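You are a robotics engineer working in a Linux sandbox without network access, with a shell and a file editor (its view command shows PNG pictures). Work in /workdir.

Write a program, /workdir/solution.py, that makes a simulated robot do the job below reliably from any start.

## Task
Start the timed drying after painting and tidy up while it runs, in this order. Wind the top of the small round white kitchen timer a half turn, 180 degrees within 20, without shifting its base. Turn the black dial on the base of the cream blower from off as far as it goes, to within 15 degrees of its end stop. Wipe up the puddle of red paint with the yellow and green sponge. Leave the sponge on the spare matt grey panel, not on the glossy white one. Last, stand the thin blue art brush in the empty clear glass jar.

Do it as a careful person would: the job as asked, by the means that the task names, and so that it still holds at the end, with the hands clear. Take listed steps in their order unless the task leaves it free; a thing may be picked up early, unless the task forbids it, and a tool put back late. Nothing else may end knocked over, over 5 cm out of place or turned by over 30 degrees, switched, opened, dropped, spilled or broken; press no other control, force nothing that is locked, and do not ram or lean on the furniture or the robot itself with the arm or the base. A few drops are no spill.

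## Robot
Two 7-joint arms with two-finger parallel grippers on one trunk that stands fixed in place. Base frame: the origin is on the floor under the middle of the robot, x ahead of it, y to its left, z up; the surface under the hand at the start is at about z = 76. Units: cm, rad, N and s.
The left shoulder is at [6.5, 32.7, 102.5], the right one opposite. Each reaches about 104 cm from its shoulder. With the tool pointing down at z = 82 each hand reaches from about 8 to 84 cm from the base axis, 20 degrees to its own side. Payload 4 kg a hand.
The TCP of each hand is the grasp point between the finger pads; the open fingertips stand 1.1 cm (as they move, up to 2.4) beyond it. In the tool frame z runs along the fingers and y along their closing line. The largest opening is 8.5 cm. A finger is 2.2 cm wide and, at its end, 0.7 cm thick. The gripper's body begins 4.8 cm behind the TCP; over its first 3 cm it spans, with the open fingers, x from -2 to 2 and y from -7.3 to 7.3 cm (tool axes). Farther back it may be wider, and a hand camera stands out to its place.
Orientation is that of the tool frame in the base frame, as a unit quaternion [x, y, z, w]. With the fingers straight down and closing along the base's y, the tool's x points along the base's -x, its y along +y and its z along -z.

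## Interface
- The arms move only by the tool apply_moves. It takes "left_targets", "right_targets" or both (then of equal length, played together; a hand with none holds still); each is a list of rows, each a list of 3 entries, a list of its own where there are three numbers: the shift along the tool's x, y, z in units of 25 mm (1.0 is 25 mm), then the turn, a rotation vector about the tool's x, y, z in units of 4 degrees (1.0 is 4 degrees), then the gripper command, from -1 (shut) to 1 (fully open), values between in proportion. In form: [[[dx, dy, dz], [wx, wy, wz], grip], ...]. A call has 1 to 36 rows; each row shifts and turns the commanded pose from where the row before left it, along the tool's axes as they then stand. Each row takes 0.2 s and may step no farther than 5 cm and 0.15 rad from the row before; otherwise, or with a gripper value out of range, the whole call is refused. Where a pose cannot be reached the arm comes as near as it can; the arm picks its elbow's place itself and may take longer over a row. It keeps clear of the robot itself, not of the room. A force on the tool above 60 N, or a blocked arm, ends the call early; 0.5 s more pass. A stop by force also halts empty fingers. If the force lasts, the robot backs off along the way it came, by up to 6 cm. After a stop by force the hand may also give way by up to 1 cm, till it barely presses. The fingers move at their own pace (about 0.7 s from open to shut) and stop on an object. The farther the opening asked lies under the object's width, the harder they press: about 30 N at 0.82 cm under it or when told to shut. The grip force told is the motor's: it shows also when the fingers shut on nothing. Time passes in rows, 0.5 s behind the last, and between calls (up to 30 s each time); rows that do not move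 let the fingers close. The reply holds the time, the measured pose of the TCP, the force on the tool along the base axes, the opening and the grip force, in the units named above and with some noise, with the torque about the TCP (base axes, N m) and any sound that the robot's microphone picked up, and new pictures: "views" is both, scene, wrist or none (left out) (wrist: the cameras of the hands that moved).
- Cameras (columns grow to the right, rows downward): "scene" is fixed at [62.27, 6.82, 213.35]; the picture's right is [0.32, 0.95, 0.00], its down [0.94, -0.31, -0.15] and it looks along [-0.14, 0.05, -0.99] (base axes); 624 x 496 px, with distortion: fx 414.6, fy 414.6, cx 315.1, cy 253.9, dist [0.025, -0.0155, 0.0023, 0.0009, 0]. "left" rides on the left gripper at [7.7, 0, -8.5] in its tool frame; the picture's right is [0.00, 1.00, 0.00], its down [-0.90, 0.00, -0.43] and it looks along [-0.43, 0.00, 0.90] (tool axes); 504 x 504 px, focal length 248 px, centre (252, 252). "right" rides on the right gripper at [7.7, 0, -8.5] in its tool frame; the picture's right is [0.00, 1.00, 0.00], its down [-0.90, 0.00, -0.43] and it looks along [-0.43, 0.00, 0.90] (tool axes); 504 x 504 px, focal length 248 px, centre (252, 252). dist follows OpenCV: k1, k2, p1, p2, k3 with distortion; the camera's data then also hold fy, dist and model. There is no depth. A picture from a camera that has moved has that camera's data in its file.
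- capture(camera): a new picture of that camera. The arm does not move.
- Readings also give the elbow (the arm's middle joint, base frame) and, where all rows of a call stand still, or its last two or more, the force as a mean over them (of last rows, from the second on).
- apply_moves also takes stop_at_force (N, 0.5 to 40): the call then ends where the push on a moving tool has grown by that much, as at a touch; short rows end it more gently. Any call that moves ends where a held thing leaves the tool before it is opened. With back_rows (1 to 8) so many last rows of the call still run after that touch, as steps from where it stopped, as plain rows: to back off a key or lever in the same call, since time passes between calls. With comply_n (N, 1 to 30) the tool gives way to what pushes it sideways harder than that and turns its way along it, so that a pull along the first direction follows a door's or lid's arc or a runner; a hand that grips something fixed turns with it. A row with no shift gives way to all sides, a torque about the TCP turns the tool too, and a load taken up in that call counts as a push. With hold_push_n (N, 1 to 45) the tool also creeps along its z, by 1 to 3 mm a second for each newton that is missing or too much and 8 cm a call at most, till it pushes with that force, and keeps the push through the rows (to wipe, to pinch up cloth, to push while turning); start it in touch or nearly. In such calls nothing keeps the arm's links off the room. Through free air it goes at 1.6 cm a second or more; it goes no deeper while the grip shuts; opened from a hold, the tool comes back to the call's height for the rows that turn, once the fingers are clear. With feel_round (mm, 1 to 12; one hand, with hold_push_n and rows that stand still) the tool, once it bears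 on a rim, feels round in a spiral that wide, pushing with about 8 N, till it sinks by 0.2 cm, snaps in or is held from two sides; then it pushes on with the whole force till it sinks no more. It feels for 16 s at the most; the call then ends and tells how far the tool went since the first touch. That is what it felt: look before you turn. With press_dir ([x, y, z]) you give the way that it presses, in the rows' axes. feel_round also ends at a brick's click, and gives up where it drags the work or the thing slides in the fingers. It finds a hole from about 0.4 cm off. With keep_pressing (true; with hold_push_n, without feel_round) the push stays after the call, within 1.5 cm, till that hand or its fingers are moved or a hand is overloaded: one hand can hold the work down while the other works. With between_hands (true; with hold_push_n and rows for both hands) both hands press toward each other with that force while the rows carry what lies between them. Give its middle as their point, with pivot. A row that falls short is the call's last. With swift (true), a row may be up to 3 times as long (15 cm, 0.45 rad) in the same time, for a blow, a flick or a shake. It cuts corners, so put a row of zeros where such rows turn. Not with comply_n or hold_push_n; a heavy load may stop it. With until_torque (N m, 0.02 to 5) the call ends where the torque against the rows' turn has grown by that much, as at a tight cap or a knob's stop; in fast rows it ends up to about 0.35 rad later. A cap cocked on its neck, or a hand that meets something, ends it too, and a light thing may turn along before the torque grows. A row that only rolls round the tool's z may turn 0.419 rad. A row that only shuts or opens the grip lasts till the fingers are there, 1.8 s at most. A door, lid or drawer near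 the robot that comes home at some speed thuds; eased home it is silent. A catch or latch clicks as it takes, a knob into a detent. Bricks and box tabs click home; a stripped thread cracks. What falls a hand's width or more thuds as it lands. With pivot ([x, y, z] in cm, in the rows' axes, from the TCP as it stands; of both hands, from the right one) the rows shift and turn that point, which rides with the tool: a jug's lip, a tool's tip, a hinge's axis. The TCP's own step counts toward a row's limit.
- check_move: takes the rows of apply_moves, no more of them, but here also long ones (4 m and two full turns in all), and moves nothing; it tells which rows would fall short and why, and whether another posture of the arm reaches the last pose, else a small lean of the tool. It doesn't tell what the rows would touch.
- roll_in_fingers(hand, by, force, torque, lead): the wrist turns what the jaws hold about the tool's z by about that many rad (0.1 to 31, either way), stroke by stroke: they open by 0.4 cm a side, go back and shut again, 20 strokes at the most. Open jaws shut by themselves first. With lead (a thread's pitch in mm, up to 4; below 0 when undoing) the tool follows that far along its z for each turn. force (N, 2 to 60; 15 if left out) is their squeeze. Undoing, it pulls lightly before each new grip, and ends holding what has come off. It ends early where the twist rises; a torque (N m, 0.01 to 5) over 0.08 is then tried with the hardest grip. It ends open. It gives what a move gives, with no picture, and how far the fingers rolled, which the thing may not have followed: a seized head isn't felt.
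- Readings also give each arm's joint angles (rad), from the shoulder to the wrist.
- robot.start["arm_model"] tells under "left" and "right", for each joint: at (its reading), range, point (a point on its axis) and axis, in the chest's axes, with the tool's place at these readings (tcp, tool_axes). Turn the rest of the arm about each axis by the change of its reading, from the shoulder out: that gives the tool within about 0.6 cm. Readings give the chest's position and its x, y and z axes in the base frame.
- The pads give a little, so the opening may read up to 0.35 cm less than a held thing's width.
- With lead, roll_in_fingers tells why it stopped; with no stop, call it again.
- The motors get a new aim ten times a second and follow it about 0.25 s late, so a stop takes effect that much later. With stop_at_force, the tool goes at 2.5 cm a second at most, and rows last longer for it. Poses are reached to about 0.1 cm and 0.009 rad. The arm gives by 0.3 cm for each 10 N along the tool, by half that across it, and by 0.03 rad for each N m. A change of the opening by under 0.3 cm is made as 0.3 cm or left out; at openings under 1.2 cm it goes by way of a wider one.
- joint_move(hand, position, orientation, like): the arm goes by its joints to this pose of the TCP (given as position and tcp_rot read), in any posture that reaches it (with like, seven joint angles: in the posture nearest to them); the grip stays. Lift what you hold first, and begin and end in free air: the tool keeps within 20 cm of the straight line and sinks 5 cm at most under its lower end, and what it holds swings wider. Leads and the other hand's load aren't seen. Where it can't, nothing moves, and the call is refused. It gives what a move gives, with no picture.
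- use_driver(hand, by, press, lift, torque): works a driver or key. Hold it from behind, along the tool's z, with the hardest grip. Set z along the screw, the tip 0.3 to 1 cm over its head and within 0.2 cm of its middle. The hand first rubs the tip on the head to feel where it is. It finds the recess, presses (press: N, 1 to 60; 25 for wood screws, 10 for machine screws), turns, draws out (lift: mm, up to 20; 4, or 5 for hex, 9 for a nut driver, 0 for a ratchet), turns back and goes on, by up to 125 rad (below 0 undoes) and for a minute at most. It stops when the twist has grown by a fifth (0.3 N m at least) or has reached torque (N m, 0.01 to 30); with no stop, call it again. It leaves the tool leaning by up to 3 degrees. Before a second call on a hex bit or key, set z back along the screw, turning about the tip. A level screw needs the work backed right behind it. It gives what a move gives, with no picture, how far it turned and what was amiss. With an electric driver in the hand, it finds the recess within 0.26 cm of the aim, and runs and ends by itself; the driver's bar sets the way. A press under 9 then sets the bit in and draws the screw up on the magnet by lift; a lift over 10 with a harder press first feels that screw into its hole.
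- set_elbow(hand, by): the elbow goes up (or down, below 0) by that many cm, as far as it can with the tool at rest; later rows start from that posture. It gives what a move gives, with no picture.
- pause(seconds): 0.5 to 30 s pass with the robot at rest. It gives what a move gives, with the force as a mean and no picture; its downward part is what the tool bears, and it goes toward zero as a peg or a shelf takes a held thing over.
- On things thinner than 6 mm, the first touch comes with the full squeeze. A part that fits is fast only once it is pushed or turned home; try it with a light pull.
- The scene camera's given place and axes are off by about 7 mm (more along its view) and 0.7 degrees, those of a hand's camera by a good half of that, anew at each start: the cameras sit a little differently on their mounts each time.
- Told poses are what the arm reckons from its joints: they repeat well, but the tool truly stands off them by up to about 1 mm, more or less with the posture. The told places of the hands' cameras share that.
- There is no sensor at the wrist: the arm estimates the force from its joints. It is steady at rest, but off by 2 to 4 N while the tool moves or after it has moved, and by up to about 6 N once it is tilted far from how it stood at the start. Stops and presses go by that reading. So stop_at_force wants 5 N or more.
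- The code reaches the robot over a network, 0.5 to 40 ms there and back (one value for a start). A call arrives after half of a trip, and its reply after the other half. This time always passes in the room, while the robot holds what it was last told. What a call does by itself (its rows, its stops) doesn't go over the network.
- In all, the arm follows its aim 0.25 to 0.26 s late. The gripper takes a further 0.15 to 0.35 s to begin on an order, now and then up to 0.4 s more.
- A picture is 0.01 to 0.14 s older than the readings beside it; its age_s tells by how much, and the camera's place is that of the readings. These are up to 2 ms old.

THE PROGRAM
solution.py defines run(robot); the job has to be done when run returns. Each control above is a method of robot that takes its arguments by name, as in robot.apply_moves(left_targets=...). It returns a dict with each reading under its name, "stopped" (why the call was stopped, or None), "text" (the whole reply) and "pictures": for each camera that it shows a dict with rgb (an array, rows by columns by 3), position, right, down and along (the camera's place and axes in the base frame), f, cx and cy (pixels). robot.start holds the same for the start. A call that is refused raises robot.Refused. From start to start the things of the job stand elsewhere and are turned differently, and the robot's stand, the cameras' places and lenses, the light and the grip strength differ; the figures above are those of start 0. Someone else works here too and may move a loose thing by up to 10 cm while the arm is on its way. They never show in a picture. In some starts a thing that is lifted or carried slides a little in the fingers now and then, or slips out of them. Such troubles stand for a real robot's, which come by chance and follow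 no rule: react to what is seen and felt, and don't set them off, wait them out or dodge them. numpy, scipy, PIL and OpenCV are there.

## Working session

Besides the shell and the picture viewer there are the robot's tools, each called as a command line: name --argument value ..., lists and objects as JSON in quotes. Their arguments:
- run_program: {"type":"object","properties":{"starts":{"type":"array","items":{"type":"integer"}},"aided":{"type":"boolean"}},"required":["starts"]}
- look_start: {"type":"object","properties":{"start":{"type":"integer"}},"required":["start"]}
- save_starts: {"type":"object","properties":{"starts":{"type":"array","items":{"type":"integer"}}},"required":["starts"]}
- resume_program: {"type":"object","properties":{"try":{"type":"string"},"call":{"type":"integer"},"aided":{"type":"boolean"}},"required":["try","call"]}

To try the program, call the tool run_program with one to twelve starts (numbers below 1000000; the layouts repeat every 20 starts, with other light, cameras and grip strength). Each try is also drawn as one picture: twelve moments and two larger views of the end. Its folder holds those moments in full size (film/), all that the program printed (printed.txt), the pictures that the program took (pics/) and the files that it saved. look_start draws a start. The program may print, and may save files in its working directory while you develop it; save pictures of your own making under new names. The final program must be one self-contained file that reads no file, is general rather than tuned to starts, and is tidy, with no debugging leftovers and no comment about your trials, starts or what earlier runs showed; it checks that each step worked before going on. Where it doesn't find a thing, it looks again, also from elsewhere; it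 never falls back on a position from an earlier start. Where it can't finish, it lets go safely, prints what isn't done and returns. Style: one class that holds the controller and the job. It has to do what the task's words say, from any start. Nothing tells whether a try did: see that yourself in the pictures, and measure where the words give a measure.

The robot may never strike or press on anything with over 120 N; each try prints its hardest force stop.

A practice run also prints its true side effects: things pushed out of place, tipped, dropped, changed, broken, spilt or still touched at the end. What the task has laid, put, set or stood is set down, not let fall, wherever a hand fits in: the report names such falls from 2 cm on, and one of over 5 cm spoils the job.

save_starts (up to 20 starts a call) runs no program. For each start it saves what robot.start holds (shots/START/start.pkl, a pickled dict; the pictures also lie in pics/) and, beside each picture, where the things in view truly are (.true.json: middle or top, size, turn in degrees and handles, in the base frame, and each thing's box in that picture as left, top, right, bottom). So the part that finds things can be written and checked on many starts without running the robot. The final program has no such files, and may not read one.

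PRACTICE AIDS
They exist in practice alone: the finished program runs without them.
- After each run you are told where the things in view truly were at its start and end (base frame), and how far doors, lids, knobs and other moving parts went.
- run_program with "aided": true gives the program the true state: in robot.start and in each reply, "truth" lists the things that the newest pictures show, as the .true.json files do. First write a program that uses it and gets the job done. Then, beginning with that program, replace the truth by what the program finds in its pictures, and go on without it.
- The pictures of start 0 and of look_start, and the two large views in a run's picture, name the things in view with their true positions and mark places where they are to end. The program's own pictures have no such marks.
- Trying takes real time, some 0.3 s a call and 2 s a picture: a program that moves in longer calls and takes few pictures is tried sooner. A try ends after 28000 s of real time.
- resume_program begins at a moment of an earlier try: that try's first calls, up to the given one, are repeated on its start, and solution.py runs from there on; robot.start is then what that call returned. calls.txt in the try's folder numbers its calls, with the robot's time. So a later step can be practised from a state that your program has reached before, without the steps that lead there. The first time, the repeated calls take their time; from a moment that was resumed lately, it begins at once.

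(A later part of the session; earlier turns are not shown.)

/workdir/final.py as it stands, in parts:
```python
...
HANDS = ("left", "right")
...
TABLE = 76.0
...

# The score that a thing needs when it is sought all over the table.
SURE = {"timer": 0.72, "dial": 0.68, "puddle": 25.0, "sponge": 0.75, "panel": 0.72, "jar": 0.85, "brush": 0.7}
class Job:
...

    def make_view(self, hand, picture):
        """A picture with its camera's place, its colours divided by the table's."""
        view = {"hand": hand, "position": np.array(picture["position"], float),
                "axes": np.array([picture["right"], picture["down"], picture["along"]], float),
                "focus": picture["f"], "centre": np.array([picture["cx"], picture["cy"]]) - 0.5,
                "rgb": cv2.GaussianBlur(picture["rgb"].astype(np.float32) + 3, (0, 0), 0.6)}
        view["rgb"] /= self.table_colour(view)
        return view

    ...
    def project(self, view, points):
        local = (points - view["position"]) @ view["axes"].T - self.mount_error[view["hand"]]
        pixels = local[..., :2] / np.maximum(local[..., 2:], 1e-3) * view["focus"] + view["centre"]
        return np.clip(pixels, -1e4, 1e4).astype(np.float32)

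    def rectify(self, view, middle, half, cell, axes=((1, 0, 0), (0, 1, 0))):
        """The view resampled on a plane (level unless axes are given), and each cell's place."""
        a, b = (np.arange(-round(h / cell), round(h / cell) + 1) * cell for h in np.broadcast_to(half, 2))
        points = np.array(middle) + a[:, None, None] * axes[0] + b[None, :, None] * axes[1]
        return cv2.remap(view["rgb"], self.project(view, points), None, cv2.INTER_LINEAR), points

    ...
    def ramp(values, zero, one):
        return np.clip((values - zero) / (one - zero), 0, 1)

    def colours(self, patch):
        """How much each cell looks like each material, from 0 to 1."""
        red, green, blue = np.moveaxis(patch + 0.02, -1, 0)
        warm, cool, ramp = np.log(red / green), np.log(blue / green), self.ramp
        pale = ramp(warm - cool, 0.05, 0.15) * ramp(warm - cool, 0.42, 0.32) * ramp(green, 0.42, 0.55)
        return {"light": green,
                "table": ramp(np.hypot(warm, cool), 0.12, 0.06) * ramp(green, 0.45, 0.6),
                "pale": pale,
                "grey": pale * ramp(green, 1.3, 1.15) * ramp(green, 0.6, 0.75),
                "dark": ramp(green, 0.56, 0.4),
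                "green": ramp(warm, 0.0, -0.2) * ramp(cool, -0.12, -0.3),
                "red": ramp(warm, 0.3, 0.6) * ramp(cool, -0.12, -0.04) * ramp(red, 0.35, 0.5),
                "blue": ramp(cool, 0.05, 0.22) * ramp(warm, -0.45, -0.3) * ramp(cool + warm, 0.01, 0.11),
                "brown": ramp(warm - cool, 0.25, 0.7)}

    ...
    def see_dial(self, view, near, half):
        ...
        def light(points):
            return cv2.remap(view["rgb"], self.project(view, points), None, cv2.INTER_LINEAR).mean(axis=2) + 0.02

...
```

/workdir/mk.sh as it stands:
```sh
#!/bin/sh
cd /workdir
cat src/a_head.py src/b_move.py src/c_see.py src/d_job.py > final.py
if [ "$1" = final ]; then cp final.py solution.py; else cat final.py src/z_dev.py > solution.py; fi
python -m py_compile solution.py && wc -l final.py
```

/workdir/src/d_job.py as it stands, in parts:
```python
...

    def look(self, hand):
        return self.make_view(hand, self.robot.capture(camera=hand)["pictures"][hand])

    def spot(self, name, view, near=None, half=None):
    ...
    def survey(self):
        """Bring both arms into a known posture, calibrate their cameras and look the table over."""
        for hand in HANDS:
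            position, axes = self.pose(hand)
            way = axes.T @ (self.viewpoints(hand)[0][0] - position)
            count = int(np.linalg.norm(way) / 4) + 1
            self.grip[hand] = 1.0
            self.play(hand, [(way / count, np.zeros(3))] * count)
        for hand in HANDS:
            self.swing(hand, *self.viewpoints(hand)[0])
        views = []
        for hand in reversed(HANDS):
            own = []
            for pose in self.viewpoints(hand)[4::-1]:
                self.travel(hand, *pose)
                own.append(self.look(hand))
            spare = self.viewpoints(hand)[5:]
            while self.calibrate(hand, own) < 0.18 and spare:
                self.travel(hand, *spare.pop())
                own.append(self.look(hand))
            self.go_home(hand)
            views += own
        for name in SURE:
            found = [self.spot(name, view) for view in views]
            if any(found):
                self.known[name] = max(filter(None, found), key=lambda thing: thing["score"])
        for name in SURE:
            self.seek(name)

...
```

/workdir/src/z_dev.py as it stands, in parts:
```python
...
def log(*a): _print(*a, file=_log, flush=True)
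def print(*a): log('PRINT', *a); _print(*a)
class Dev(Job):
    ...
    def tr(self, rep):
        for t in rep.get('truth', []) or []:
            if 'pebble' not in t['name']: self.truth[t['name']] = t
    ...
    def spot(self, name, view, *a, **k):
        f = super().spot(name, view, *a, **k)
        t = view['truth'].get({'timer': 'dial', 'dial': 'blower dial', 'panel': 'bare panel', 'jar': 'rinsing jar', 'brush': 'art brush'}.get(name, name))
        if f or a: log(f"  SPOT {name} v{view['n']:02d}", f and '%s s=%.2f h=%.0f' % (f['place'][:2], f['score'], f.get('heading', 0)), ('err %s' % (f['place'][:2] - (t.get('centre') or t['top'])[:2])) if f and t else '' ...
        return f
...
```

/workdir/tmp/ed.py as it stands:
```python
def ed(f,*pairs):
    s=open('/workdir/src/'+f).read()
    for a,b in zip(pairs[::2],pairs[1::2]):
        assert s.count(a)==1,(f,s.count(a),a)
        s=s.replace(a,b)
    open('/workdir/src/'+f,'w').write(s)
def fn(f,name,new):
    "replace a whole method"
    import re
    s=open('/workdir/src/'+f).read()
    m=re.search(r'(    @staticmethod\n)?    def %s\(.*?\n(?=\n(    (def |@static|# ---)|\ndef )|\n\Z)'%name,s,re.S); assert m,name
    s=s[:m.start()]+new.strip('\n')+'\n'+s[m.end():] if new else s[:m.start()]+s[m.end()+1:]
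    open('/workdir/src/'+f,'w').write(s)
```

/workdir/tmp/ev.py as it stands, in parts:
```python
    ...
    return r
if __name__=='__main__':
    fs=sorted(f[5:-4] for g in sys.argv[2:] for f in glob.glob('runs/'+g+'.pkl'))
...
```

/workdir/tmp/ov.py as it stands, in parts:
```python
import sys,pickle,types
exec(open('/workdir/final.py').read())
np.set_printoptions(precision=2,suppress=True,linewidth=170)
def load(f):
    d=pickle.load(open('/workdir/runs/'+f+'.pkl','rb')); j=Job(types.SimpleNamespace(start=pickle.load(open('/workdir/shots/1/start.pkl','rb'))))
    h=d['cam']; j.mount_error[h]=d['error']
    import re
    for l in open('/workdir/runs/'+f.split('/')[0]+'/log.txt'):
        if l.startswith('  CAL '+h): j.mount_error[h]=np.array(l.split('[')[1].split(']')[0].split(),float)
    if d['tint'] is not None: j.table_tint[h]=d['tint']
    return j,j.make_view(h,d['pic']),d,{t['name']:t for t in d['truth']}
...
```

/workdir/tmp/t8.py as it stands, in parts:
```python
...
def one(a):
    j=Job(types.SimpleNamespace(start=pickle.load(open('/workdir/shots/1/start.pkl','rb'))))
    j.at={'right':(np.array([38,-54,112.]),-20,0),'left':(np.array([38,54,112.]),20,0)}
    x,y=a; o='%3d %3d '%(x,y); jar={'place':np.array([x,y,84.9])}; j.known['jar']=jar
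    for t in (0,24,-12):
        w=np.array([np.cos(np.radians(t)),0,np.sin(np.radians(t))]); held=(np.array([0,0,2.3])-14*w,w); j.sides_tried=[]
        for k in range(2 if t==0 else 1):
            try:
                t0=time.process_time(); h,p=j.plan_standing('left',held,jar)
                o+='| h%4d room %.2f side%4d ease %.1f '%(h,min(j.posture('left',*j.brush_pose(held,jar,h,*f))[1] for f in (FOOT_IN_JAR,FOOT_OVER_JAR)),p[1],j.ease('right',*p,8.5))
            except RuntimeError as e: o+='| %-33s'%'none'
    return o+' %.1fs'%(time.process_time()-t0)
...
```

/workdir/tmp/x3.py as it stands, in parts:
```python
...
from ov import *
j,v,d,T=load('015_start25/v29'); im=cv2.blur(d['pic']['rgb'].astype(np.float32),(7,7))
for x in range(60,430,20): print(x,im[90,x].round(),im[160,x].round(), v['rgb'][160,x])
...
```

View /workdir/tmp/m.png

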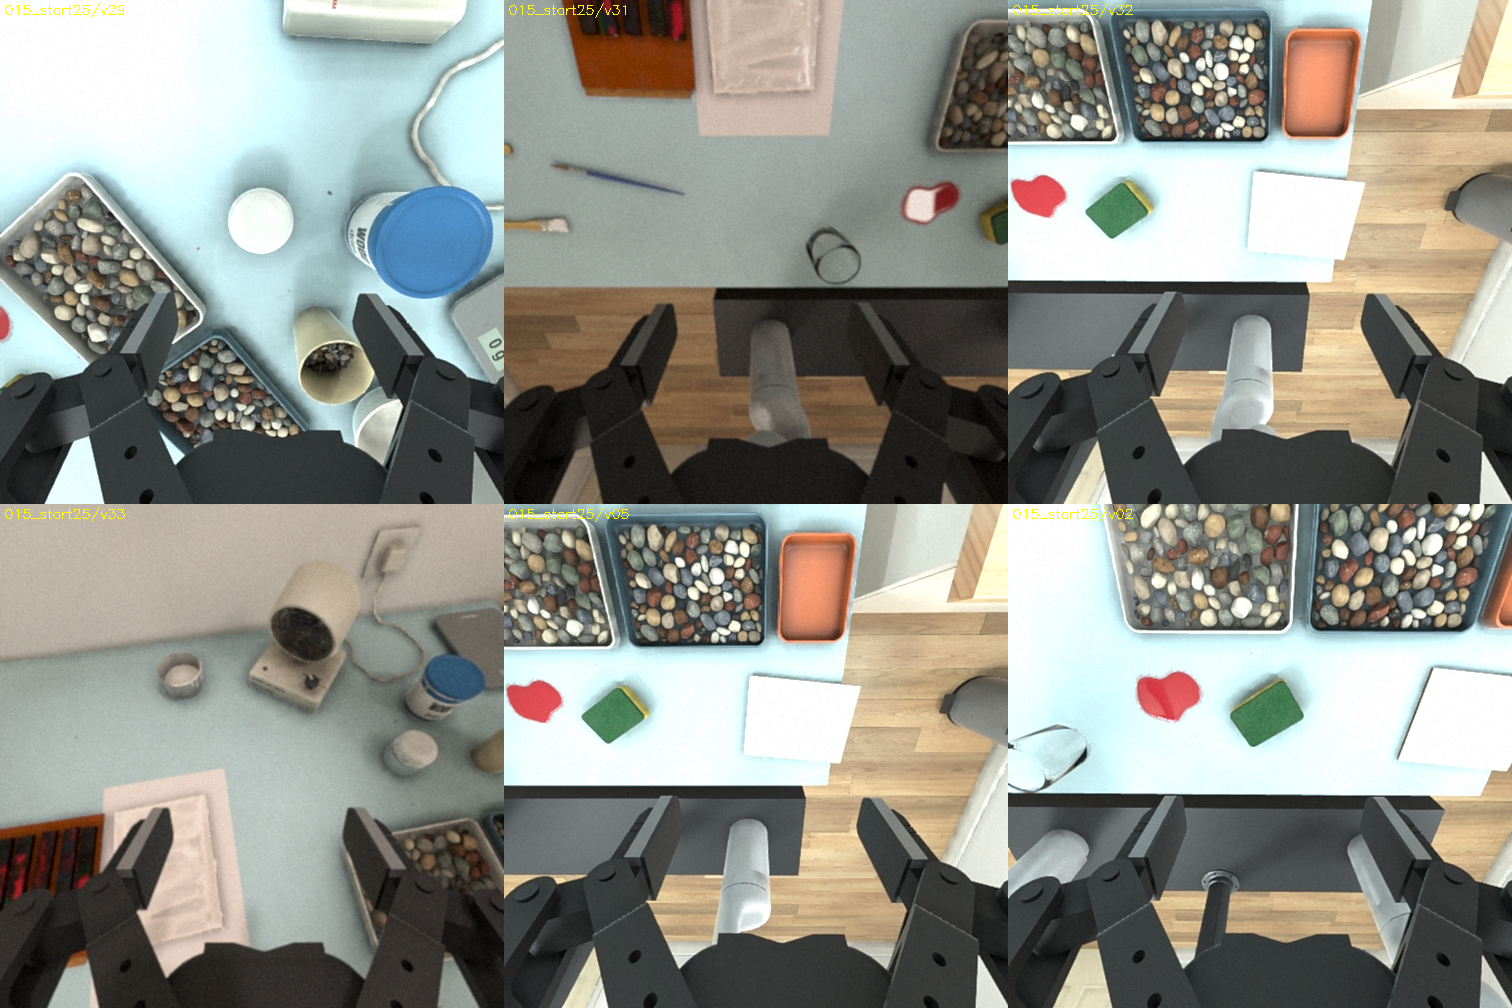

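```bash
cd /workdir; cp -r src src_bak_015; cat > tmp/e.py <<'E'
from ed import *
fn('c_see.py','make_view','''
    def make_view(self, hand, picture):
        return {"hand": hand, "position": np.array(picture["position"], float),
                "axes": np.array([picture["right"], picture["down"], picture["along"]], float),
                "focus": picture["f"], "centre": np.array([picture["cx"], picture["cy"]]) - 0.5,
                "rgb": cv2.GaussianBlur(picture["rgb"].astype(np.float32) + 3, (0, 0), 0.6)}
''')
fn('c_see.py','table_colour','''
    def table_samples(self, view):
        """The colours on the table's plane that are neither dark nor washed out, and their tints."""
        patch, _ = self.rectify(view, [58, 0, TABLE], (36, 60), 0.5)
        usable = np.uint8((patch[..., 1] > 60) & (patch.max(axis=2) < WASHED_OUT))
        colours = cv2.blur(patch, (3, 3))[cv2.erode(usable, np.ones((3, 3))) > 0]
        return colours, np.log(colours[:, [0, 2]] / colours[:, [1]])

    def learn_tint(self, hand, views):
        """The table's tint in this camera is the commonest one on its plane."""
        tints = np.concatenate([self.table_samples(view)[1] for view in views])
        counts, edges, _ = np.histogram2d(*tints.T, bins=50, range=[[-0.5, 0.5]] * 2)
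        peak = edges[list(np.unravel_index(cv2.blur(counts, (3, 3)).argmax(), counts.shape))] + 0.01
        self.table_tint[hand] = np.median(tints[np.linalg.norm(tints - peak, axis=1) < 0.06], axis=0)

    def balance(self, view):
        """The view with its colours divided by the table's; a fourth channel marks what is washed out."""
        rgb, tint, (colours, tints) = view["rgb"], self.table_tint[view["hand"]], self.table_samples(view)
        alike = colours[np.linalg.norm(tints - tint, axis=1) < 0.06]
        table = (np.median(alike, axis=0) if len(alike) > 50
                 else np.percentile(rgb[..., 1], 70) * np.exp([tint[0], 0, tint[1]]))
        return {**view, "rgb": np.float32(np.dstack([rgb / table, rgb[..., 1] > WASHED_OUT]))}
''')
ed('c_see.py','''        red, green, blue = np.moveaxis(patch + 0.02, -1, 0)
''','''        red, green, blue, washed_out = np.moveaxis(patch + [0.02, 0.02, 0.02, 0], -1, 0)
''','''"table": ramp(np.hypot(warm, cool), 0.12, 0.06) * ramp(green, 0.45, 0.6),''',
'''"table": np.maximum(ramp(np.hypot(warm, cool), 0.12, 0.06) * ramp(green, 0.45, 0.6), washed_out),''',
'''            return cv2.remap(view["rgb"], self.project(view, points), None, cv2.INTER_LINEAR).mean(axis=2) + 0.02''',
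'''            return self.sample(view, points)[..., :3].mean(axis=2) + 0.02''',
'''        return cv2.remap(view["rgb"], self.project(view, points), None, cv2.INTER_LINEAR), points''',
'''        return self.sample(view, points), points''',
'''    def rectify(''','''    def sample(self, view, points):
        return cv2.remap(view["rgb"], self.project(view, points), None, cv2.INTER_LINEAR)

    def rectify(''')
ed('a_head.py','''# The score that''','''WASHED_OUT = 252                    # a colour channel this bright tells no more

# The score that''')
ed('d_job.py','''    def look(self, hand):
        return self.make_view(hand, self.robot.capture(camera=hand)["pictures"][hand])
''','''    def snap(self, hand):
        return self.make_view(hand, self.robot.capture(camera=hand)["pictures"][hand])

    def look(self, hand):
        return self.balance(self.snap(hand))
''','''                own.append(self.look(hand))
            spare''','''                own.append(self.snap(hand))
            self.learn_tint(hand, own)
            own = [self.balance(view) for view in own]
            spare''')
ed('z_dev.py','def look(self, hand):','def snap(self, hand):')
E
(cd tmp; python e.py); ./mk.sh
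cat > tmp/bench.py <<'E'
"""bench.py mode names runs... ; mode: gain target (0 = as taken); prints per-run true scores (survey best / worst close) and best false"""
import sys,glob,os,re,pickle,types
exec(open('/workdir/final.py').read())
from multiprocessing import Pool
cv2.setNumThreads(1); np.set_printoptions(precision=2,suppress=True,linewidth=170)
TN={'timer':'dial','dial':'blower dial','panel':'bare panel','jar':'rinsing jar','brush':'art brush','sponge':'sponge','puddle':'x'}
START=pickle.load(open('/workdir/shots/1/start.pkl','rb'))
def load_run(run,target=0,blur=0,noise=0):
    j=Job(types.SimpleNamespace(start=START)); log=open(f'/workdir/runs/{run}/log.txt').read()
    for h in HANDS: j.mount_error[h]=np.array(re.findall(r'CAL %s \[(.*?)\]'%h,log)[-1].split(),float)
    D={int(f.split('/v')[-1][:-4]):pickle.load(open(f,'rb')) for f in glob.glob(f'/workdir/runs/{run}/v*.pkl')}
    D=dict(sorted(D.items())); rng=np.random.default_rng(0)
    for h in HANDS:
        own=[d for d in D.values() if d['cam']==h]
        if target:
            lv=[]
            for d in own[:5]:
                p=j.rectify(j.make_view(h,d['pic']),[52,0,76],(30,55),0.5)[0][...,1]; lv.append(np.percentile(p[p>0],70))
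            g=target/np.median(lv)
            if run=='015_start25' and h=='right' and target>200: g=1
            for d in own:
                im=d['pic']['rgb'].astype(np.float32)*g
                if blur: im=cv2.GaussianBlur(im,(0,0),blur)
                if noise: im+=rng.normal(0,noise,im.shape)
                d['pic']['rgb']=im.clip(0,255).astype(np.uint8)
        j.learn_tint(h,[j.make_view(h,d['pic']) for d in own[:5]])
    for d in D.values(): d['view']=j.balance(j.make_view(d['cam'],d['pic'])); d['T']={t['name']:t for t in d['truth']}
    spots=[(n,int(v),np.array(p.split(),float),float(s)) for n,v,p,s in re.findall(r'SPOT (\w+) v(\d+) \[(.*?)\] s=(\S+)',log)]
    return j,D,spots
def one(a):
    run,target,names=a
    j,D,spots=load_run(run,target,*((1.0,3) if 0<target<170 else ())); out=[]
    for name in names:
        sp=[s for s in spots if s[0]==name]
        cs=[np.array(d['T'][TN[name]].get('centre') or d['T'][TN[name]]['top']) for n,d in D.items() if n<=10 and TN[name] in d['T']]
        c=cs[0][:2] if cs else sp[0][2]; tr=[0];fa=[(0,0,0)]
        for n in range(1,11):
            s=getattr(j,'see_'+name)(D[n]['view'],(70 if name=='dial' else 52,0),(32,80))
            if s and np.hypot(*(s['place'][:2]-c))<2.5: tr.append(s['score'])
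            elif s: fa.append((s['score'],n,s['place'][:2].round()))
        cl=[]
        for _,n,p,s0 in sp:
            if n>10:
                half=12 if name in('panel','puddle','jar') else 2 if name=='dial' and D[n]['pose'][0][2]<86 else 4
                if name=='jar' or name=='brush': half=6
                s=getattr(j,'see_'+name)(D[n]['view'],np.r_[p,76],half)
                cl.append('%d:%.2f%s'%(n,s['score'],'' if np.hypot(*(s['place'][:2]-p))<0.4 else '(e%.1f)'%np.hypot(*(s['place'][:2]-p))) if s else '%d:None'%n)
        f=max(fa,key=lambda x:x[0])
        out.append('%-6s %-8s %s%.2f F%.2f v%d %s | %s'%(name,run[2:].replace('_start','/'),'!' if max(tr)<max(SURE[name],f[0]) else ' ',max(tr),*f,' '.join(cl)))
    return out
if __name__=='__main__':
    runs=sorted(r[14:] for g in sys.argv[3:] for r in glob.glob('/workdir/runs/'+g)); names=sys.argv[2].split(',')
    R=Pool(2).map(one,[(r,int(sys.argv[1]),names) for r in runs])
    for k in range(len(names)):
        for r in R: print(r[k])
E
time python tmp/bench.py 0 timer,panel 015_start2[3-8]; time python tmp/bench.py 270 timer,panel '015_*' '014_*'
```

```text
1129 final.py
timer  5/23      0.88 F0.56 v1 [ 39. -48.] | 11:0.94 12:0.95 13:0.92 14:0.94
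timer  5/24      0.90 F0.49 v10 [39.  6.] | 11:0.89 12:0.78 13:0.75 14:0.87
timer  5/25      0.74 F0.48 v3 [ 75. -25.] | 34:0.74 40:0.77 41:0.59 47:0.77 53:0.76 59:0.74 60:0.54 66:0.76 67:0.60 73:0.77 79:0.77 85:0.76 86:0.61 92:0.77 98:0.77 99:0.61 105:0.76 106:0.60
timer  5/26      0.91 F0.44 v10 [39.  9.] | 11:0.91 12:0.90 13:0.79 14:0.93
timer  5/27      0.93 F0.70 v10 [40. 12.] | 11:0.89 12:0.87 13:0.70 14:0.92
timer  5/28      0.92 F0.57 v3 [ 37. -29.] | 11:0.89 12:0.80 13:0.75 14:0.69
panel  5/23      0.86 F0.56 v9 [63. 31.] | 29:0.58 31:0.52
panel  5/24      0.87 F0.64 v9 [61. 29.] | 29:0.46 31:0.52
panel  5/25     !0.00 F0.59 v9 [62. 31.] | 
panel  5/26      0.86 F0.61 v3 [ 38. -27.] | 29:0.51 31:0.52
panel  5/27      0.87 F0.53 v3 [ 66. -52.] | 29:0.52 31:0.54
panel  5/28      0.86 F0.60 v9 [60. 30.] | 29:0.46 31:0.52
timer  4/13      0.80 F0.47 v10 [39.  9.] | 11:0.93 12:0.95 13:0.96 14:0.91
timer  4/14      0.74 F0.53 v1 [ 23. -53.] | 11:0.66 12:0.82 13:0.93 14:0.72
timer  4/17     !0.00 F0.58 v8 [ 72. -15.] | 18:0.46 19:0.55 20:0.78 21:0.54
timer  4/20      0.84 F0.55 v1 [ 23. -53.] | 11:0.94 12:0.95 13:0.78 14:0.94
timer  4/21     !0.00 F0.64 v8 [ 72. -15.] | 11:0.06(e0.9) 12:0.28(e0.5) 13:0.78 14:0.39(e0.7)
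timer  4/22      0.84 F0.42 v7 [ 26. -24.] | 11:0.00(e0.8) 12:0.13(e4.7) 13:0.08(e4.3) 14:0.00(e3.8)
timer  4/4       0.90 F0.58 v10 [40.  6.] | 11:0.85 12:0.71 13:0.64 14:0.76
timer  4/7       0.81 F0.64 v10 [41. 12.] | 11:0.89 12:0.79 13:0.76 14:0.91
timer  5/23     !0.72 F0.54 v1 [ 39. -48.] | 11:0.14 12:0.66 13:0.90 14:0.34(e0.6)
timer  5/24     !0.61 F0.54 v3 [ 75. -30.] | 11:0.14(e5.3) 12:0.13(e4.6) 13:0.09(e4.5) 14:0.15(e6.2)
timer  5/25     !0.68 F0.48 v3 [ 75. -25.] | 34:0.08(e2.5) 40:0.22(e2.0) 41:0.59 47:0.27(e1.8) 53:0.13(e2.3) 59:0.13(e2.5) 60:0.54 66:0.26(e1.7) 67:0.60 73:0.40 79:0.37 85:0.09(e2.1) 86:0.61 92:0.13(e2.1) 98:0.12(e2.1) 99:0.61 105:0.06(e2.7) 106:0.60
timer  5/26     !0.66 F0.44 v7 [ 39. -19.] | 11:0.89 12:0.86 13:0.78 14:0.91
timer  5/27     !0.63 F0.70 v10 [40. 12.] | 11:0.77 12:0.89 13:0.74 14:0.90
timer  5/28      0.91 F0.53 v1 [ 22. -54.] | 11:0.89 12:0.68 13:0.71 14:0.67
timer  5/29      0.83 F0.77 v10 [41. 12.] | 11:0.45 12:0.38 13:0.88 14:0.31
timer  5/30      0.94 F0.58 v3 [ 76. -26.] | 11:0.92 12:0.90 13:0.84 14:0.92
timer  5/31     !0.61 F0.76 v10 [40. 12.] | 11:0.64 12:0.75 13:0.84 14:0.87
timer  5/32      0.87 F0.43 v7 [ 30. -27.] | 11:0.05 12:0.00(e3.4) 13:0.07(e5.9) 14:0.00(e3.3)
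timer  5/33      0.76 F0.56 v1 [ 24. -52.] | 11:0.93 12:0.95 13:0.96 14:0.93
timer  5/34     !0.65 F0.62 v9 [ 83. -13.] | 11:0.58 12:0.94 13:0.94 14:0.58
panel  4/13     !0.00 F0.40 v7 [ 35. -29.] | 29:0.14(e12.4) 31:0.02(e6.9)
panel  4/14     !0.68 F0.61 v1 [ 70. -57.] | 29:0.50 31:0.52
panel  4/17     !0.00 F0.44 v5 [ 43. -53.] | 36:0.14(e12.3) 38:0.02(e19.5)
panel  4/20     !0.50 F0.55 v1 [ 70. -58.] | 29:0.49 31:0.19(e4.0)
panel  4/21     !0.00 F0.50 v5 [ 41. -51.] | 29:0.14(e12.1) 31:0.30(e15.5)
panel  4/22     !0.00 F0.52 v5 [ 30. -59.] | 29:0.14(e12.8) 31:0.14(e12.7)
panel  4/4      !0.00 F0.53 v1 [ 50. -80.] | 29:0.35(e2.3) 31:0.22(e2.0)
panel  4/7      !0.56 F0.38 v10 [28. 75.] | 29:0.14(e12.9) 31:0.01(e11.5)
panel  5/23      0.73 F0.62 v1 [ 71. -57.] | 29:0.15(e12.9) 31:0.21(e0.5)
panel  5/24     !0.00 F0.35 v7 [56. 29.] | 29:0.14(e13.1) 31:0.02(e17.2)
panel  5/25     !0.00 F0.29 v1 [ 34. -58.] | 
panel  5/26     !0.35 F0.45 v5 [ 42. -56.] | 29:0.14(e11.6) 31:0.03(e12.6)
panel  5/27     !0.53 F0.48 v5 [ 44. -53.] | 29:0.14(e12.8) 31:0.01(e17.9)
panel  5/28     !0.00 F0.61 v10 [57. 30.] | 29:0.36(e2.6) 31:0.37(e1.3)
panel  5/29     !0.00 F0.53 v4 [ 74. -54.] | 29:0.44 31:0.10(e0.7)
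panel  5/30     !0.57 F0.49 v5 [ 61. -63.] | 29:0.51 31:0.27(e1.8)
panel  5/31     !0.00 F0.48 v5 [ 46. -51.] | 29:0.14(e13.1) 31:0.25(e15.2)
panel  5/32     !0.00 F0.37 v1 [ 34. -57.] | 29:0.15(e12.6) 31:0.03(e17.6)
panel  5/33     !0.27 F0.54 v5 [ 62. -57.] | 29:0.45 31:0.09(e2.6)
panel  5/34     !0.54 F0.57 v5 [ 61. -57.] | 29:0.39(e0.4) 31:0.24(e1.5)
real	0m8.497s
user	0m13.388s
sys	0m1.975s

real	0m29.195s
user	0m49.425s
sys	0m4.238s
```

```bash
cd /workdir; cat > tmp/av.py <<'E'
import sys; sys.path.insert(0,'tmp')
from bench import *
target,cols,sc=int(sys.argv[1]),int(sys.argv[2]),float(sys.argv[3]); ims=[]
for a in sys.argv[4:]:
    run,ns=a.split('/'); j,D,_=load_run(run,target,*((1.0,3) if 0<target<170 else ()))
    for n in ns.split(','):
        i=cv2.resize(np.ascontiguousarray(D[int(n)]['pic']['rgb'][...,::-1]),None,fx=sc,fy=sc,interpolation=cv2.INTER_AREA); cv2.putText(i,run+'/'+n,(4,14),0,0.45,(0,0,255),1); ims.append(i)
while len(ims)%cols: ims.append(ims[0]*0)
cv2.imwrite('tmp/m.png',np.vstack([np.hstack(ims[k:k+cols]) for k in range(0,len(ims),cols)]))
E
python tmp/av.py 270 4 0.75 014_start22/11,12,13,29 015_start24/11,13,5,31 015_start32/11,13,29,31
```

```text
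(no output)
```

View /workdir/tmp/m.png

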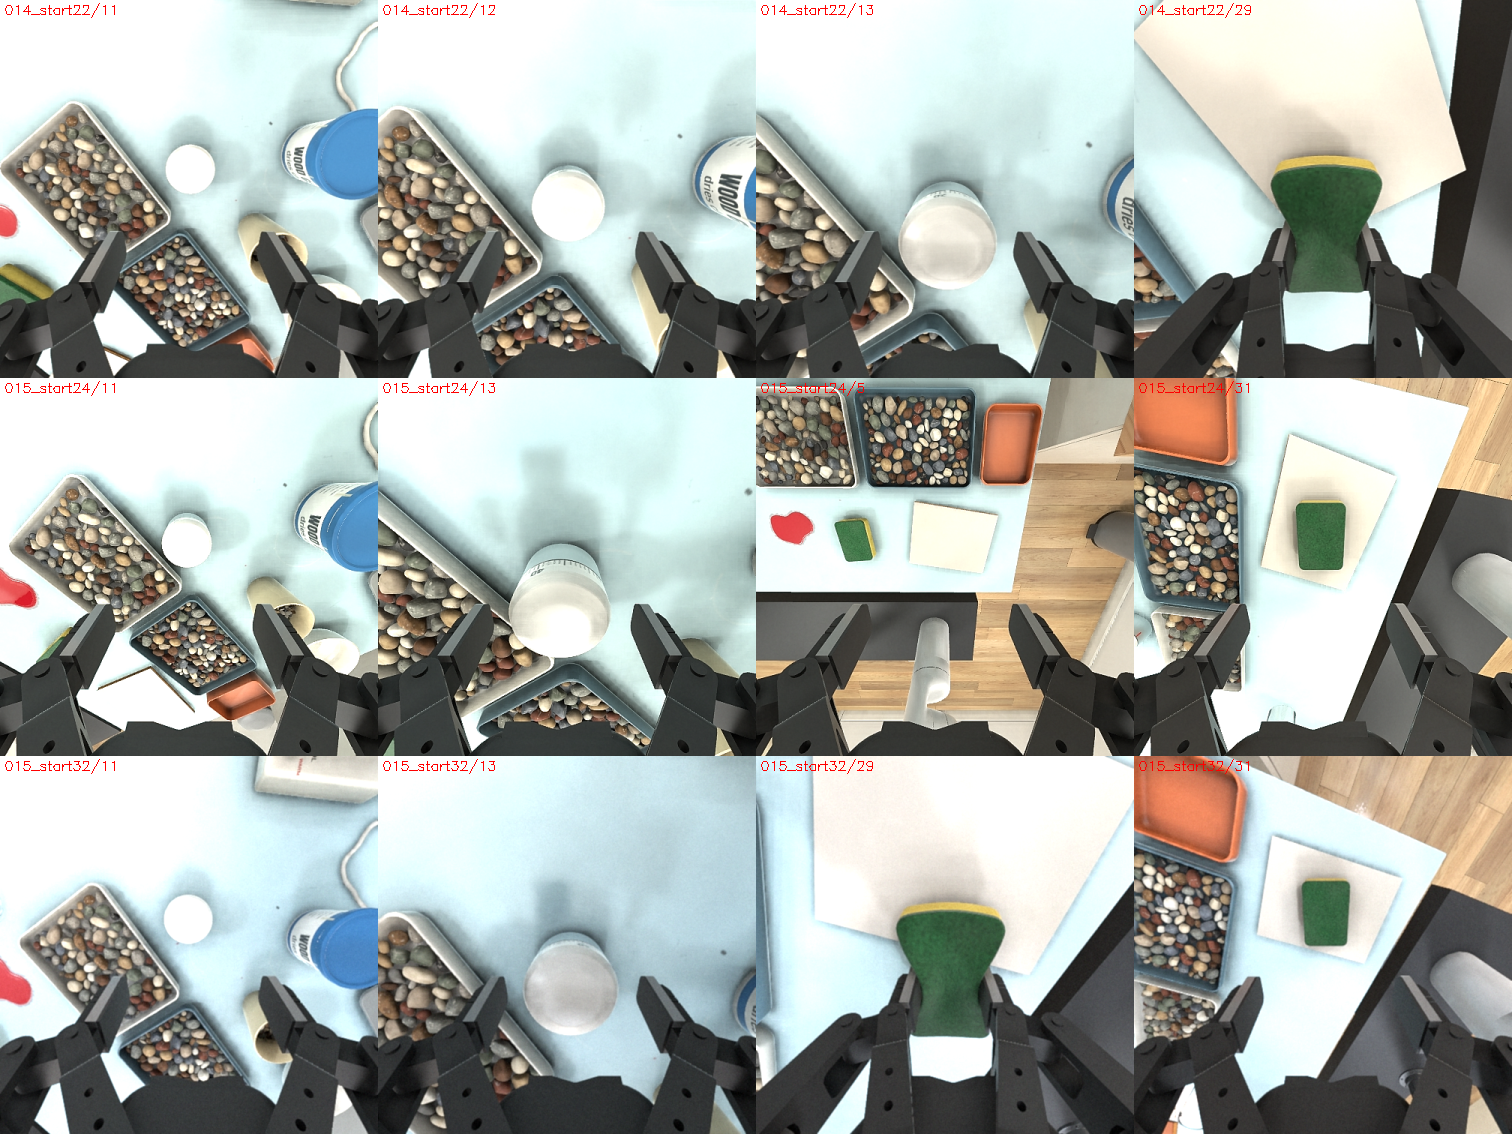

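```bash
cd /workdir; cat > tmp/x4.py <<'E'
import sys; sys.path.insert(0,'tmp')
from bench import *
def f(run):
    o=[run]
    for t in (0,270,300,130):
        j,D,_=load_run(run,t,*((1.0,3) if 0<t<170 else ())); o.append(str(np.r_[j.table_tint['left'],j.table_tint['right']].astype(float)))
    return ' '.join(o)
for l in Pool(2).map(f,sorted(r[5:] for r in glob.glob('runs/01[45]_*'))): print(l)
E
python tmp/x4.py
```

```text
014_start13 [-0.14  0.06 -0.18  0.08] [-0.15  0.06 -0.06  0.05] [-0.15  0.06 -0.07  0.05] [-0.14  0.06 -0.18  0.08]
014_start14 [-0.12 -0.01 -0.12  0.  ] [-0.13 -0.01 -0.13 -0.  ] [-0.   -0.04 -0.   -0.05] [-0.12 -0.01 -0.12  0.  ]
014_start17 [-0.1   0.01 -0.13  0.02] [-0.11  0.   -0.   -0.03] [-0.11 -0.   -0.01 -0.03] [-0.1   0.01 -0.13  0.02]
014_start20 [-0.14  0.03 -0.17  0.03] [-0.14  0.02 -0.18  0.03] [-0.14  0.02 -0.05 -0.02] [-0.14  0.03 -0.17  0.03]
014_start21 [-0.   -0.04 -0.08  0.01] [-0.01 -0.04  0.04 -0.03] [-0.01 -0.04  0.04 -0.03] [-0.   -0.04 -0.08  0.01]
014_start22 [-0.12  0.   -0.11 -0.01] [-0.12  0.    0.02 -0.06] [-0.12 -0.    0.02 -0.06] [-0.12  0.   -0.11 -0.01]
014_start4 [-0.15  0.03 -0.14  0.04] [-0.17  0.04 -0.15  0.04] [-0.02 -0.01 -0.03  0.  ] [-0.15  0.03 -0.14  0.04]
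014_start7 [-0.13  0.02  0.02 -0.07] [-0.13  0.01  0.16 -0.13] [-0.13  0.01  0.16 -0.13] [-0.13  0.02  0.02 -0.07]
015_start23 [-0.12 -0.01 -0.1  -0.04] [-0.13 -0.02 -0.1  -0.05] [-0.13 -0.02  0.03 -0.1 ] [-0.12 -0.01 -0.1  -0.04]
015_start24 [-0.12  0.02 -0.12 -0.02] [-0.12  0.01  0.   -0.07] [-0.12  0.    0.   -0.07] [-0.12  0.02 -0.12 -0.02]
015_start25 [-0.06 -0.04 -0.05 -0.03] [-0.06 -0.05 -0.05 -0.03] [-0.07 -0.06 -0.05 -0.03] [-0.06 -0.04 -0.02 -0.  ]
015_start26 [-0.17  0.05 -0.17  0.06] [-0.19  0.06 -0.05  0.01] [-0.04  0.01 -0.06  0.03] [-0.17  0.05 -0.17  0.06]
015_start27 [-0.13  0.04 -0.19  0.1 ] [-0.15  0.05 -0.08  0.06] [-0.15  0.05 -0.08  0.07] [-0.13  0.04 -0.19  0.1 ]
015_start28 [-0.14  0.02 -0.08 -0.01] [-0.14  0.01 -0.08 -0.02] [-0.14  0.01  0.06 -0.06] [-0.14  0.02 -0.08 -0.01]
015_start29 [-0.18  0.05 -0.09 -0.01] [-0.18  0.05 -0.09 -0.02] [-0.18  0.04  0.05 -0.07] [-0.18  0.05 -0.09 -0.01]
015_start30 [-0.16  0.03 -0.13  0.01] [-0.17  0.02 -0.13  0.  ] [-0.17  0.02 -0.   -0.04] [-0.16  0.03 -0.13  0.01]
015_start31 [-0.17  0.07 -0.14  0.05] [-0.18  0.08 -0.02  0.  ] [-0.05  0.04 -0.02  0.  ] [-0.16  0.07 -0.14  0.05]
015_start32 [-0.14  0.04 -0.13  0.04] [-0.15  0.04 -0.01 -0.01] [-0.15  0.04 -0.01  0.  ] [-0.14  0.04 -0.13  0.04]
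015_start33 [-0.16  0.04 -0.11  0.01] [-0.18  0.04 -0.12  0.01] [-0.18  0.04  0.01 -0.04] [-0.16  0.04 -0.11  0.01]
015_start34 [-0.13 -0.01 -0.12 -0.01] [-0.13 -0.01 -0.13 -0.01] [-0.14 -0.02  0.01 -0.07] [-0.13 -0.01 -0.12 -0.01]
```

```bash
cd /workdir; cat > tmp/e.py <<'E'
from ed import *
fn('c_see.py','learn_tint','''
    def learn_tint(self, hand, views):
        """The table's tint in this camera: common on its plane, and bluer than the walls and the panels."""
        tints = np.concatenate([self.table_samples(view)[1] for view in views])
        weights = np.exp(15 * np.diff(tints).clip(max=0.25)[:, 0])
        counts, edges, _ = np.histogram2d(*tints.T, bins=50, range=[[-0.5, 0.5]] * 2, weights=weights)
        peak = edges[list(np.unravel_index(cv2.blur(counts, (3, 3)).argmax(), counts.shape))] + 0.01
        self.table_tint[hand] = np.median(tints[np.linalg.norm(tints - peak, axis=1) < 0.06], axis=0)
''')
E
(cd tmp; python e.py); ./mk.sh; python tmp/x4.py;  python tmp/bench.py 270 timer,panel '015_*' '014_*'
```

```text
1130 final.py
014_start13 [-0.14  0.06 -0.18  0.08] [-0.15  0.06 -0.19  0.09] [-0.15  0.06 -0.21  0.1 ] [-0.14  0.06 -0.18  0.08]
014_start14 [-0.12 -0.01 -0.12  0.  ] [-0.13 -0.01 -0.13 -0.  ] [-0.13 -0.01 -0.13 -0.  ] [-0.12 -0.01 -0.12  0.  ]
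014_start17 [-0.1   0.01 -0.13  0.02] [-0.11  0.   -0.13  0.02] [-0.11 -0.   -0.14  0.02] [-0.1   0.01 -0.13  0.02]
014_start20 [-0.14  0.03 -0.17  0.03] [-0.14  0.02 -0.18  0.03] [-0.14  0.02 -0.18  0.03] [-0.14  0.03 -0.17  0.03]
014_start21 [-0.   -0.04 -0.08  0.01] [-0.44  0.29 -0.09  0.01] [-0.45  0.29 -0.12  0.04] [-0.   -0.04 -0.08  0.01]
014_start22 [-0.12  0.   -0.11 -0.01] [-0.12  0.   -0.11 -0.01] [-0.12 -0.   -0.12 -0.01] [-0.12  0.   -0.11 -0.01]
014_start4 [-0.15  0.03 -0.14  0.04] [-0.17  0.04 -0.15  0.04] [-0.18  0.04 -0.16  0.05] [-0.15  0.03 -0.14  0.04]
014_start7 [-0.13  0.02 -0.42  0.24] [-0.13  0.01 -0.43  0.25] [-0.13  0.01 -0.43  0.25] [-0.13  0.02 -0.42  0.24]
015_start23 [-0.12 -0.01 -0.1  -0.04] [-0.13 -0.02 -0.1  -0.04] [-0.13 -0.02 -0.11 -0.04] [-0.12 -0.01 -0.1  -0.04]
015_start24 [-0.12  0.02 -0.12 -0.02] [-0.12  0.01 -0.13 -0.02] [-0.12  0.   -0.13 -0.02] [-0.12  0.02 -0.12 -0.02]
015_start25 [-0.06 -0.04 -0.17  0.02] [-0.06 -0.05 -0.17  0.02] [-0.51  0.27 -0.17  0.02] [-0.06 -0.04 -0.16  0.01]
015_start26 [-0.17  0.05 -0.17  0.06] [-0.19  0.06 -0.19  0.07] [-0.19  0.06 -0.2   0.09] [-0.17  0.05 -0.17  0.06]
015_start27 [-0.13  0.04 -0.19  0.1 ] [-0.15  0.05 -0.21  0.11] [-0.15  0.05 -0.08  0.07] [-0.13  0.04 -0.19  0.1 ]
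015_start28 [-0.14  0.02 -0.08 -0.01] [-0.14  0.01 -0.08 -0.01] [-0.14  0.01 -0.12  0.02] [-0.14  0.02 -0.08 -0.01]
015_start29 [-0.18  0.05 -0.09 -0.01] [-0.18  0.05 -0.09 -0.02] [-0.18  0.04 -0.09 -0.02] [-0.18  0.05 -0.09 -0.01]
015_start30 [-0.16  0.03 -0.13  0.01] [-0.17  0.02 -0.14  0.01] [-0.17  0.02 -0.15  0.01] [-0.16  0.03 -0.13  0.01]
015_start31 [-0.17  0.07 -0.14  0.05] [-0.18  0.08 -0.16  0.05] [-0.19  0.08 -0.16  0.07] [-0.16  0.07 -0.14  0.05]
015_start32 [-0.14  0.04 -0.13  0.04] [-0.15  0.04 -0.15  0.04] [-0.15  0.04 -0.16  0.06] [-0.14  0.04 -0.13  0.04]
015_start33 [-0.16  0.04 -0.11  0.01] [-0.18  0.04 -0.12  0.01] [-0.18  0.04 -0.13  0.01] [-0.16  0.04 -0.11  0.01]
015_start34 [-0.13 -0.01 -0.12 -0.01] [-0.13 -0.01 -0.13 -0.01] [-0.14 -0.02 -0.14 -0.01] [-0.13 -0.01 -0.12 -0.01]
timer  4/13      0.80 F0.63 v3 [ 47. -43.] | 11:0.93 12:0.95 13:0.96 14:0.91
timer  4/14      0.74 F0.53 v1 [ 23. -53.] | 11:0.67 12:0.81 13:0.93 14:0.72
timer  4/17     !0.00 F0.60 v2 [ 19. -37.] | 18:0.46 19:0.55 20:0.78 21:0.54
timer  4/20      0.84 F0.55 v1 [ 23. -53.] | 11:0.94 12:0.95 13:0.78 14:0.94
timer  4/21     !0.00 F0.55 v1 [ 23. -51.] | 11:0.00(e4.1) 12:0.00(e4.1) 13:0.00(e3.8) 14:0.00(e4.1)
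timer  4/22      0.84 F0.56 v1 [ 23. -51.] | 11:0.47 12:0.53 13:0.85 14:0.47
timer  4/4       0.90 F0.58 v10 [40.  6.] | 11:0.85 12:0.71 13:0.64 14:0.76
timer  4/7       0.81 F0.64 v10 [41. 12.] | 11:0.89 12:0.79 13:0.76 14:0.91
timer  5/23     !0.72 F0.54 v1 [ 39. -48.] | 11:0.14 12:0.65 13:0.90 14:0.34(e0.6)
timer  5/24     !0.61 F0.53 v9 [ 84. -17.] | 11:0.37 12:0.45 13:0.55 14:0.34
timer  5/25      0.84 F0.54 v1 [ 22. -53.] | 34:0.08(e2.5) 40:0.22(e2.0) 41:0.63 47:0.27(e1.8) 53:0.13(e2.3) 59:0.13(e2.5) 60:0.63 66:0.26(e1.7) 67:0.64 73:0.40 79:0.37 85:0.09(e2.1) 86:0.61 92:0.13(e2.1) 98:0.12(e2.1) 99:0.61 105:0.06(e2.7) 106:0.62
timer  5/26     !0.66 F0.56 v1 [ 22. -52.] | 11:0.89 12:0.86 13:0.78 14:0.91
timer  5/27     !0.63 F0.70 v10 [40. 12.] | 11:0.77 12:0.89 13:0.74 14:0.90
timer  5/28      0.91 F0.53 v1 [ 22. -54.] | 11:0.89 12:0.68 13:0.71 14:0.67
timer  5/29      0.83 F0.77 v10 [41. 12.] | 11:0.45 12:0.38 13:0.88 14:0.31
timer  5/30      0.94 F0.58 v3 [ 76. -26.] | 11:0.92 12:0.90 13:0.84 14:0.92
timer  5/31     !0.61 F0.76 v10 [40. 12.] | 11:0.64 12:0.75 13:0.84 14:0.87
timer  5/32      0.87 F0.56 v5 [ 40. -70.] | 11:0.93 12:0.94 13:0.94 14:0.94
timer  5/33      0.76 F0.56 v1 [ 24. -52.] | 11:0.93 12:0.95 13:0.96 14:0.93
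timer  5/34     !0.65 F0.62 v9 [ 83. -13.] | 11:0.58 12:0.94 13:0.94 14:0.58
panel  4/13     !0.00 F0.58 v1 [ 25. -63.] | 29:0.18(e4.6) 31:0.04(e12.2)
panel  4/14     !0.68 F0.61 v1 [ 70. -57.] | 29:0.50 31:0.51
panel  4/17     !0.00 F0.51 v1 [ 68. -55.] | 36:0.14(e12.3) 38:0.15(e1.1)
panel  4/20     !0.50 F0.55 v1 [ 70. -58.] | 29:0.49 31:0.19(e4.0)
panel  4/21     !0.42 F0.55 v3 [ 66. -51.] | 29:0.46 31:0.50
panel  4/22     !0.28 F0.59 v5 [ 61. -57.] | 29:0.27(e0.6) 31:0.32(e0.8)
panel  4/4      !0.00 F0.53 v1 [ 50. -80.] | 29:0.35(e2.3) 31:0.22(e2.0)
panel  4/7      !0.56 F0.38 v10 [28. 75.] | 29:0.14(e12.9) 31:0.00(e12.7)
panel  5/23      0.73 F0.62 v1 [ 71. -57.] | 29:0.15(e12.9) 31:0.21(e0.6)
panel  5/24      0.72 F0.57 v1 [ 75. -63.] | 29:0.40 31:0.17(e2.7)
panel  5/25     !0.00 F0.53 v1 [ 71. -56.] | 
panel  5/26     !0.35 F0.52 v1 [ 70. -56.] | 29:0.14(e11.6) 31:0.12(e2.1)
panel  5/27     !0.53 F0.50 v4 [ 75. -52.] | 29:0.41(e18.0) 31:0.08(e16.4)
panel  5/28     !0.00 F0.61 v10 [57. 30.] | 29:0.36(e2.6) 31:0.37(e1.3)
panel  5/29     !0.00 F0.53 v4 [ 74. -54.] | 29:0.44 31:0.10(e0.7)
panel  5/30     !0.57 F0.49 v5 [ 61. -63.] | 29:0.51 31:0.26
panel  5/31     !0.00 F0.56 v3 [ 66. -51.] | 29:0.14(e13.1) 31:0.12(e3.6)
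panel  5/32     !0.69 F0.59 v1 [ 73. -57.] | 29:0.15(e12.6) 31:0.15(e1.0)
panel  5/33     !0.27 F0.54 v5 [ 62. -57.] | 29:0.45 31:0.09(e2.6)
panel  5/34     !0.54 F0.57 v5 [ 61. -57.] | 29:0.39(e0.4) 31:0.24(e1.5)
```

```bash
cd /workdir; cat > tmp/x5.py <<'E'
import sys; sys.path.insert(0,'tmp')
from bench import *
def f(run):
    o=[]
    for t in (0,290):
      j,D,_=load_run(run,t)
      for h in HANDS:
        own=[j.make_view(h,d['pic']) for d in D.values() if d['cam']==h][:5]
        S=[j.table_samples(v) for v in own]; tints=np.concatenate([s[1] for s in S]); col=np.concatenate([s[0] for s in S])
        c,e,_=np.histogram2d(*tints.T,bins=50,range=[[-0.5,0.5]]*2,weights=col[:,1]**2); c=cv2.blur(c,(3,3)); c/=c.max()
        pk=np.argwhere((c==cv2.dilate(c,np.ones((5,5))))&(c>0.02))
        o.append(' '.join('%.2f:%.2f'%(e[b]-e[a],c[a,b]) for a,b in pk if e[b]-e[a]>-0.3))
    return run[2:].replace('_start','/')+' '+' | '.join(o)
for l in Pool(2).map(f,sorted(r[5:] for r in glob.glob('runs/01[45]_*'))): print(l)
E
python tmp/x5.py
```

```text
4/13 0.20:1.00 -0.02:0.24 | 0.24:1.00 0.06:0.31 -0.28:0.02 | 0.22:1.00 0.02:0.09 | 0.28:0.28 0.12:1.00 -0.28:0.27
4/14 0.10:1.00 -0.06:0.08 | 0.10:1.00 -0.08:0.22 | 0.12:1.00 -0.04:0.17 | 0.12:1.00 -0.04:0.61
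4/17 0.08:1.00 -0.06:0.23 | 0.12:1.00 -0.06:0.27 | 0.10:1.00 -0.04:0.10 | 0.14:0.02 0.14:0.46 -0.02:1.00
4/20 0.16:1.00 -0.04:0.16 | 0.20:1.00 0.00:0.21 | 0.18:1.00 0.02:0.16 | 0.20:1.00 0.02:1.00
4/21 -0.04:1.00 -0.22:0.06 | 0.08:1.00 -0.10:0.28 | -0.02:1.00 -0.20:0.10 | 0.10:0.02 0.10:0.48 -0.06:1.00
4/22 0.10:1.00 -0.08:0.25 | 0.08:1.00 -0.10:0.24 | 0.10:1.00 -0.04:0.08 | 0.08:0.03 0.10:0.88 -0.08:1.00
4/4 0.18:1.00 -0.02:0.24 | 0.16:1.00 -0.04:0.20 | 0.20:1.00 0.02:0.16 | 0.20:1.00 0.02:0.89
4/7 0.14:1.00 -0.06:0.13 | -0.10:1.00 -0.28:0.19 | 0.14:1.00 0.02:0.15 | 0.66:0.08 0.68:0.08 -0.16:0.04 -0.10:0.54 -0.28:1.00
5/23 0.10:1.00 -0.08:0.26 | 0.06:1.00 -0.14:0.21 | 0.10:1.00 -0.04:0.12 | 0.04:1.00 -0.14:0.99
5/24 0.12:1.00 -0.04:0.22 | 0.10:1.00 -0.10:0.19 | 0.12:1.00 0.00:0.13 | 0.08:0.02 0.08:1.00 -0.10:0.99
5/25 0.00:1.00 -0.16:0.24 | 0.18:1.00 -0.02:0.80 | 0.00:1.00 | 0.18:1.00 -0.02:0.80
5/26 0.22:1.00 0.00:0.25 | 0.22:1.00 0.02:0.23 | 0.24:1.00 0.06:0.18 | 0.26:0.21 0.06:1.00
5/27 0.18:1.00 -0.08:0.27 | 0.28:1.00 0.10:0.24 -0.26:0.03 | 0.20:1.00 | 0.32:0.16 0.16:1.00 -0.26:0.34
5/28 0.16:1.00 -0.02:0.14 | 0.06:1.00 -0.14:0.17 | 0.14:1.00 0.02:0.11 | 0.04:0.04 0.06:0.95 -0.12:1.00
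5/29 0.22:1.00 0.04:0.23 | 0.06:1.00 -0.12:0.28 | 0.20:1.00 0.08:0.13 | 0.08:0.97 -0.12:1.00
5/30 0.18:1.00 0.02:0.15 | 0.12:1.00 -0.06:0.18 | 0.20:1.00 0.06:0.12 -0.18:0.06 | 0.14:1.00 -0.06:0.88
5/31 0.24:1.00 0.00:0.26 | 0.16:1.00 0.00:0.20 | 0.24:1.00 0.10:0.36 | 0.20:0.22 0.02:1.00
5/32 0.20:1.00 -0.02:0.23 | 0.16:1.00 -0.04:0.21 | 0.18:1.00 0.02:0.08 | 0.20:0.42 0.00:1.00
5/33 0.20:1.00 -0.02:0.23 | 0.12:1.00 -0.08:0.25 | 0.20:1.00 0.04:0.12 | 0.14:1.00 -0.06:0.58
5/34 0.12:1.00 -0.08:0.20 | 0.10:1.00 -0.08:0.22 | 0.10:1.00 -0.02:0.12 | 0.12:0.99 -0.08:1.00
```

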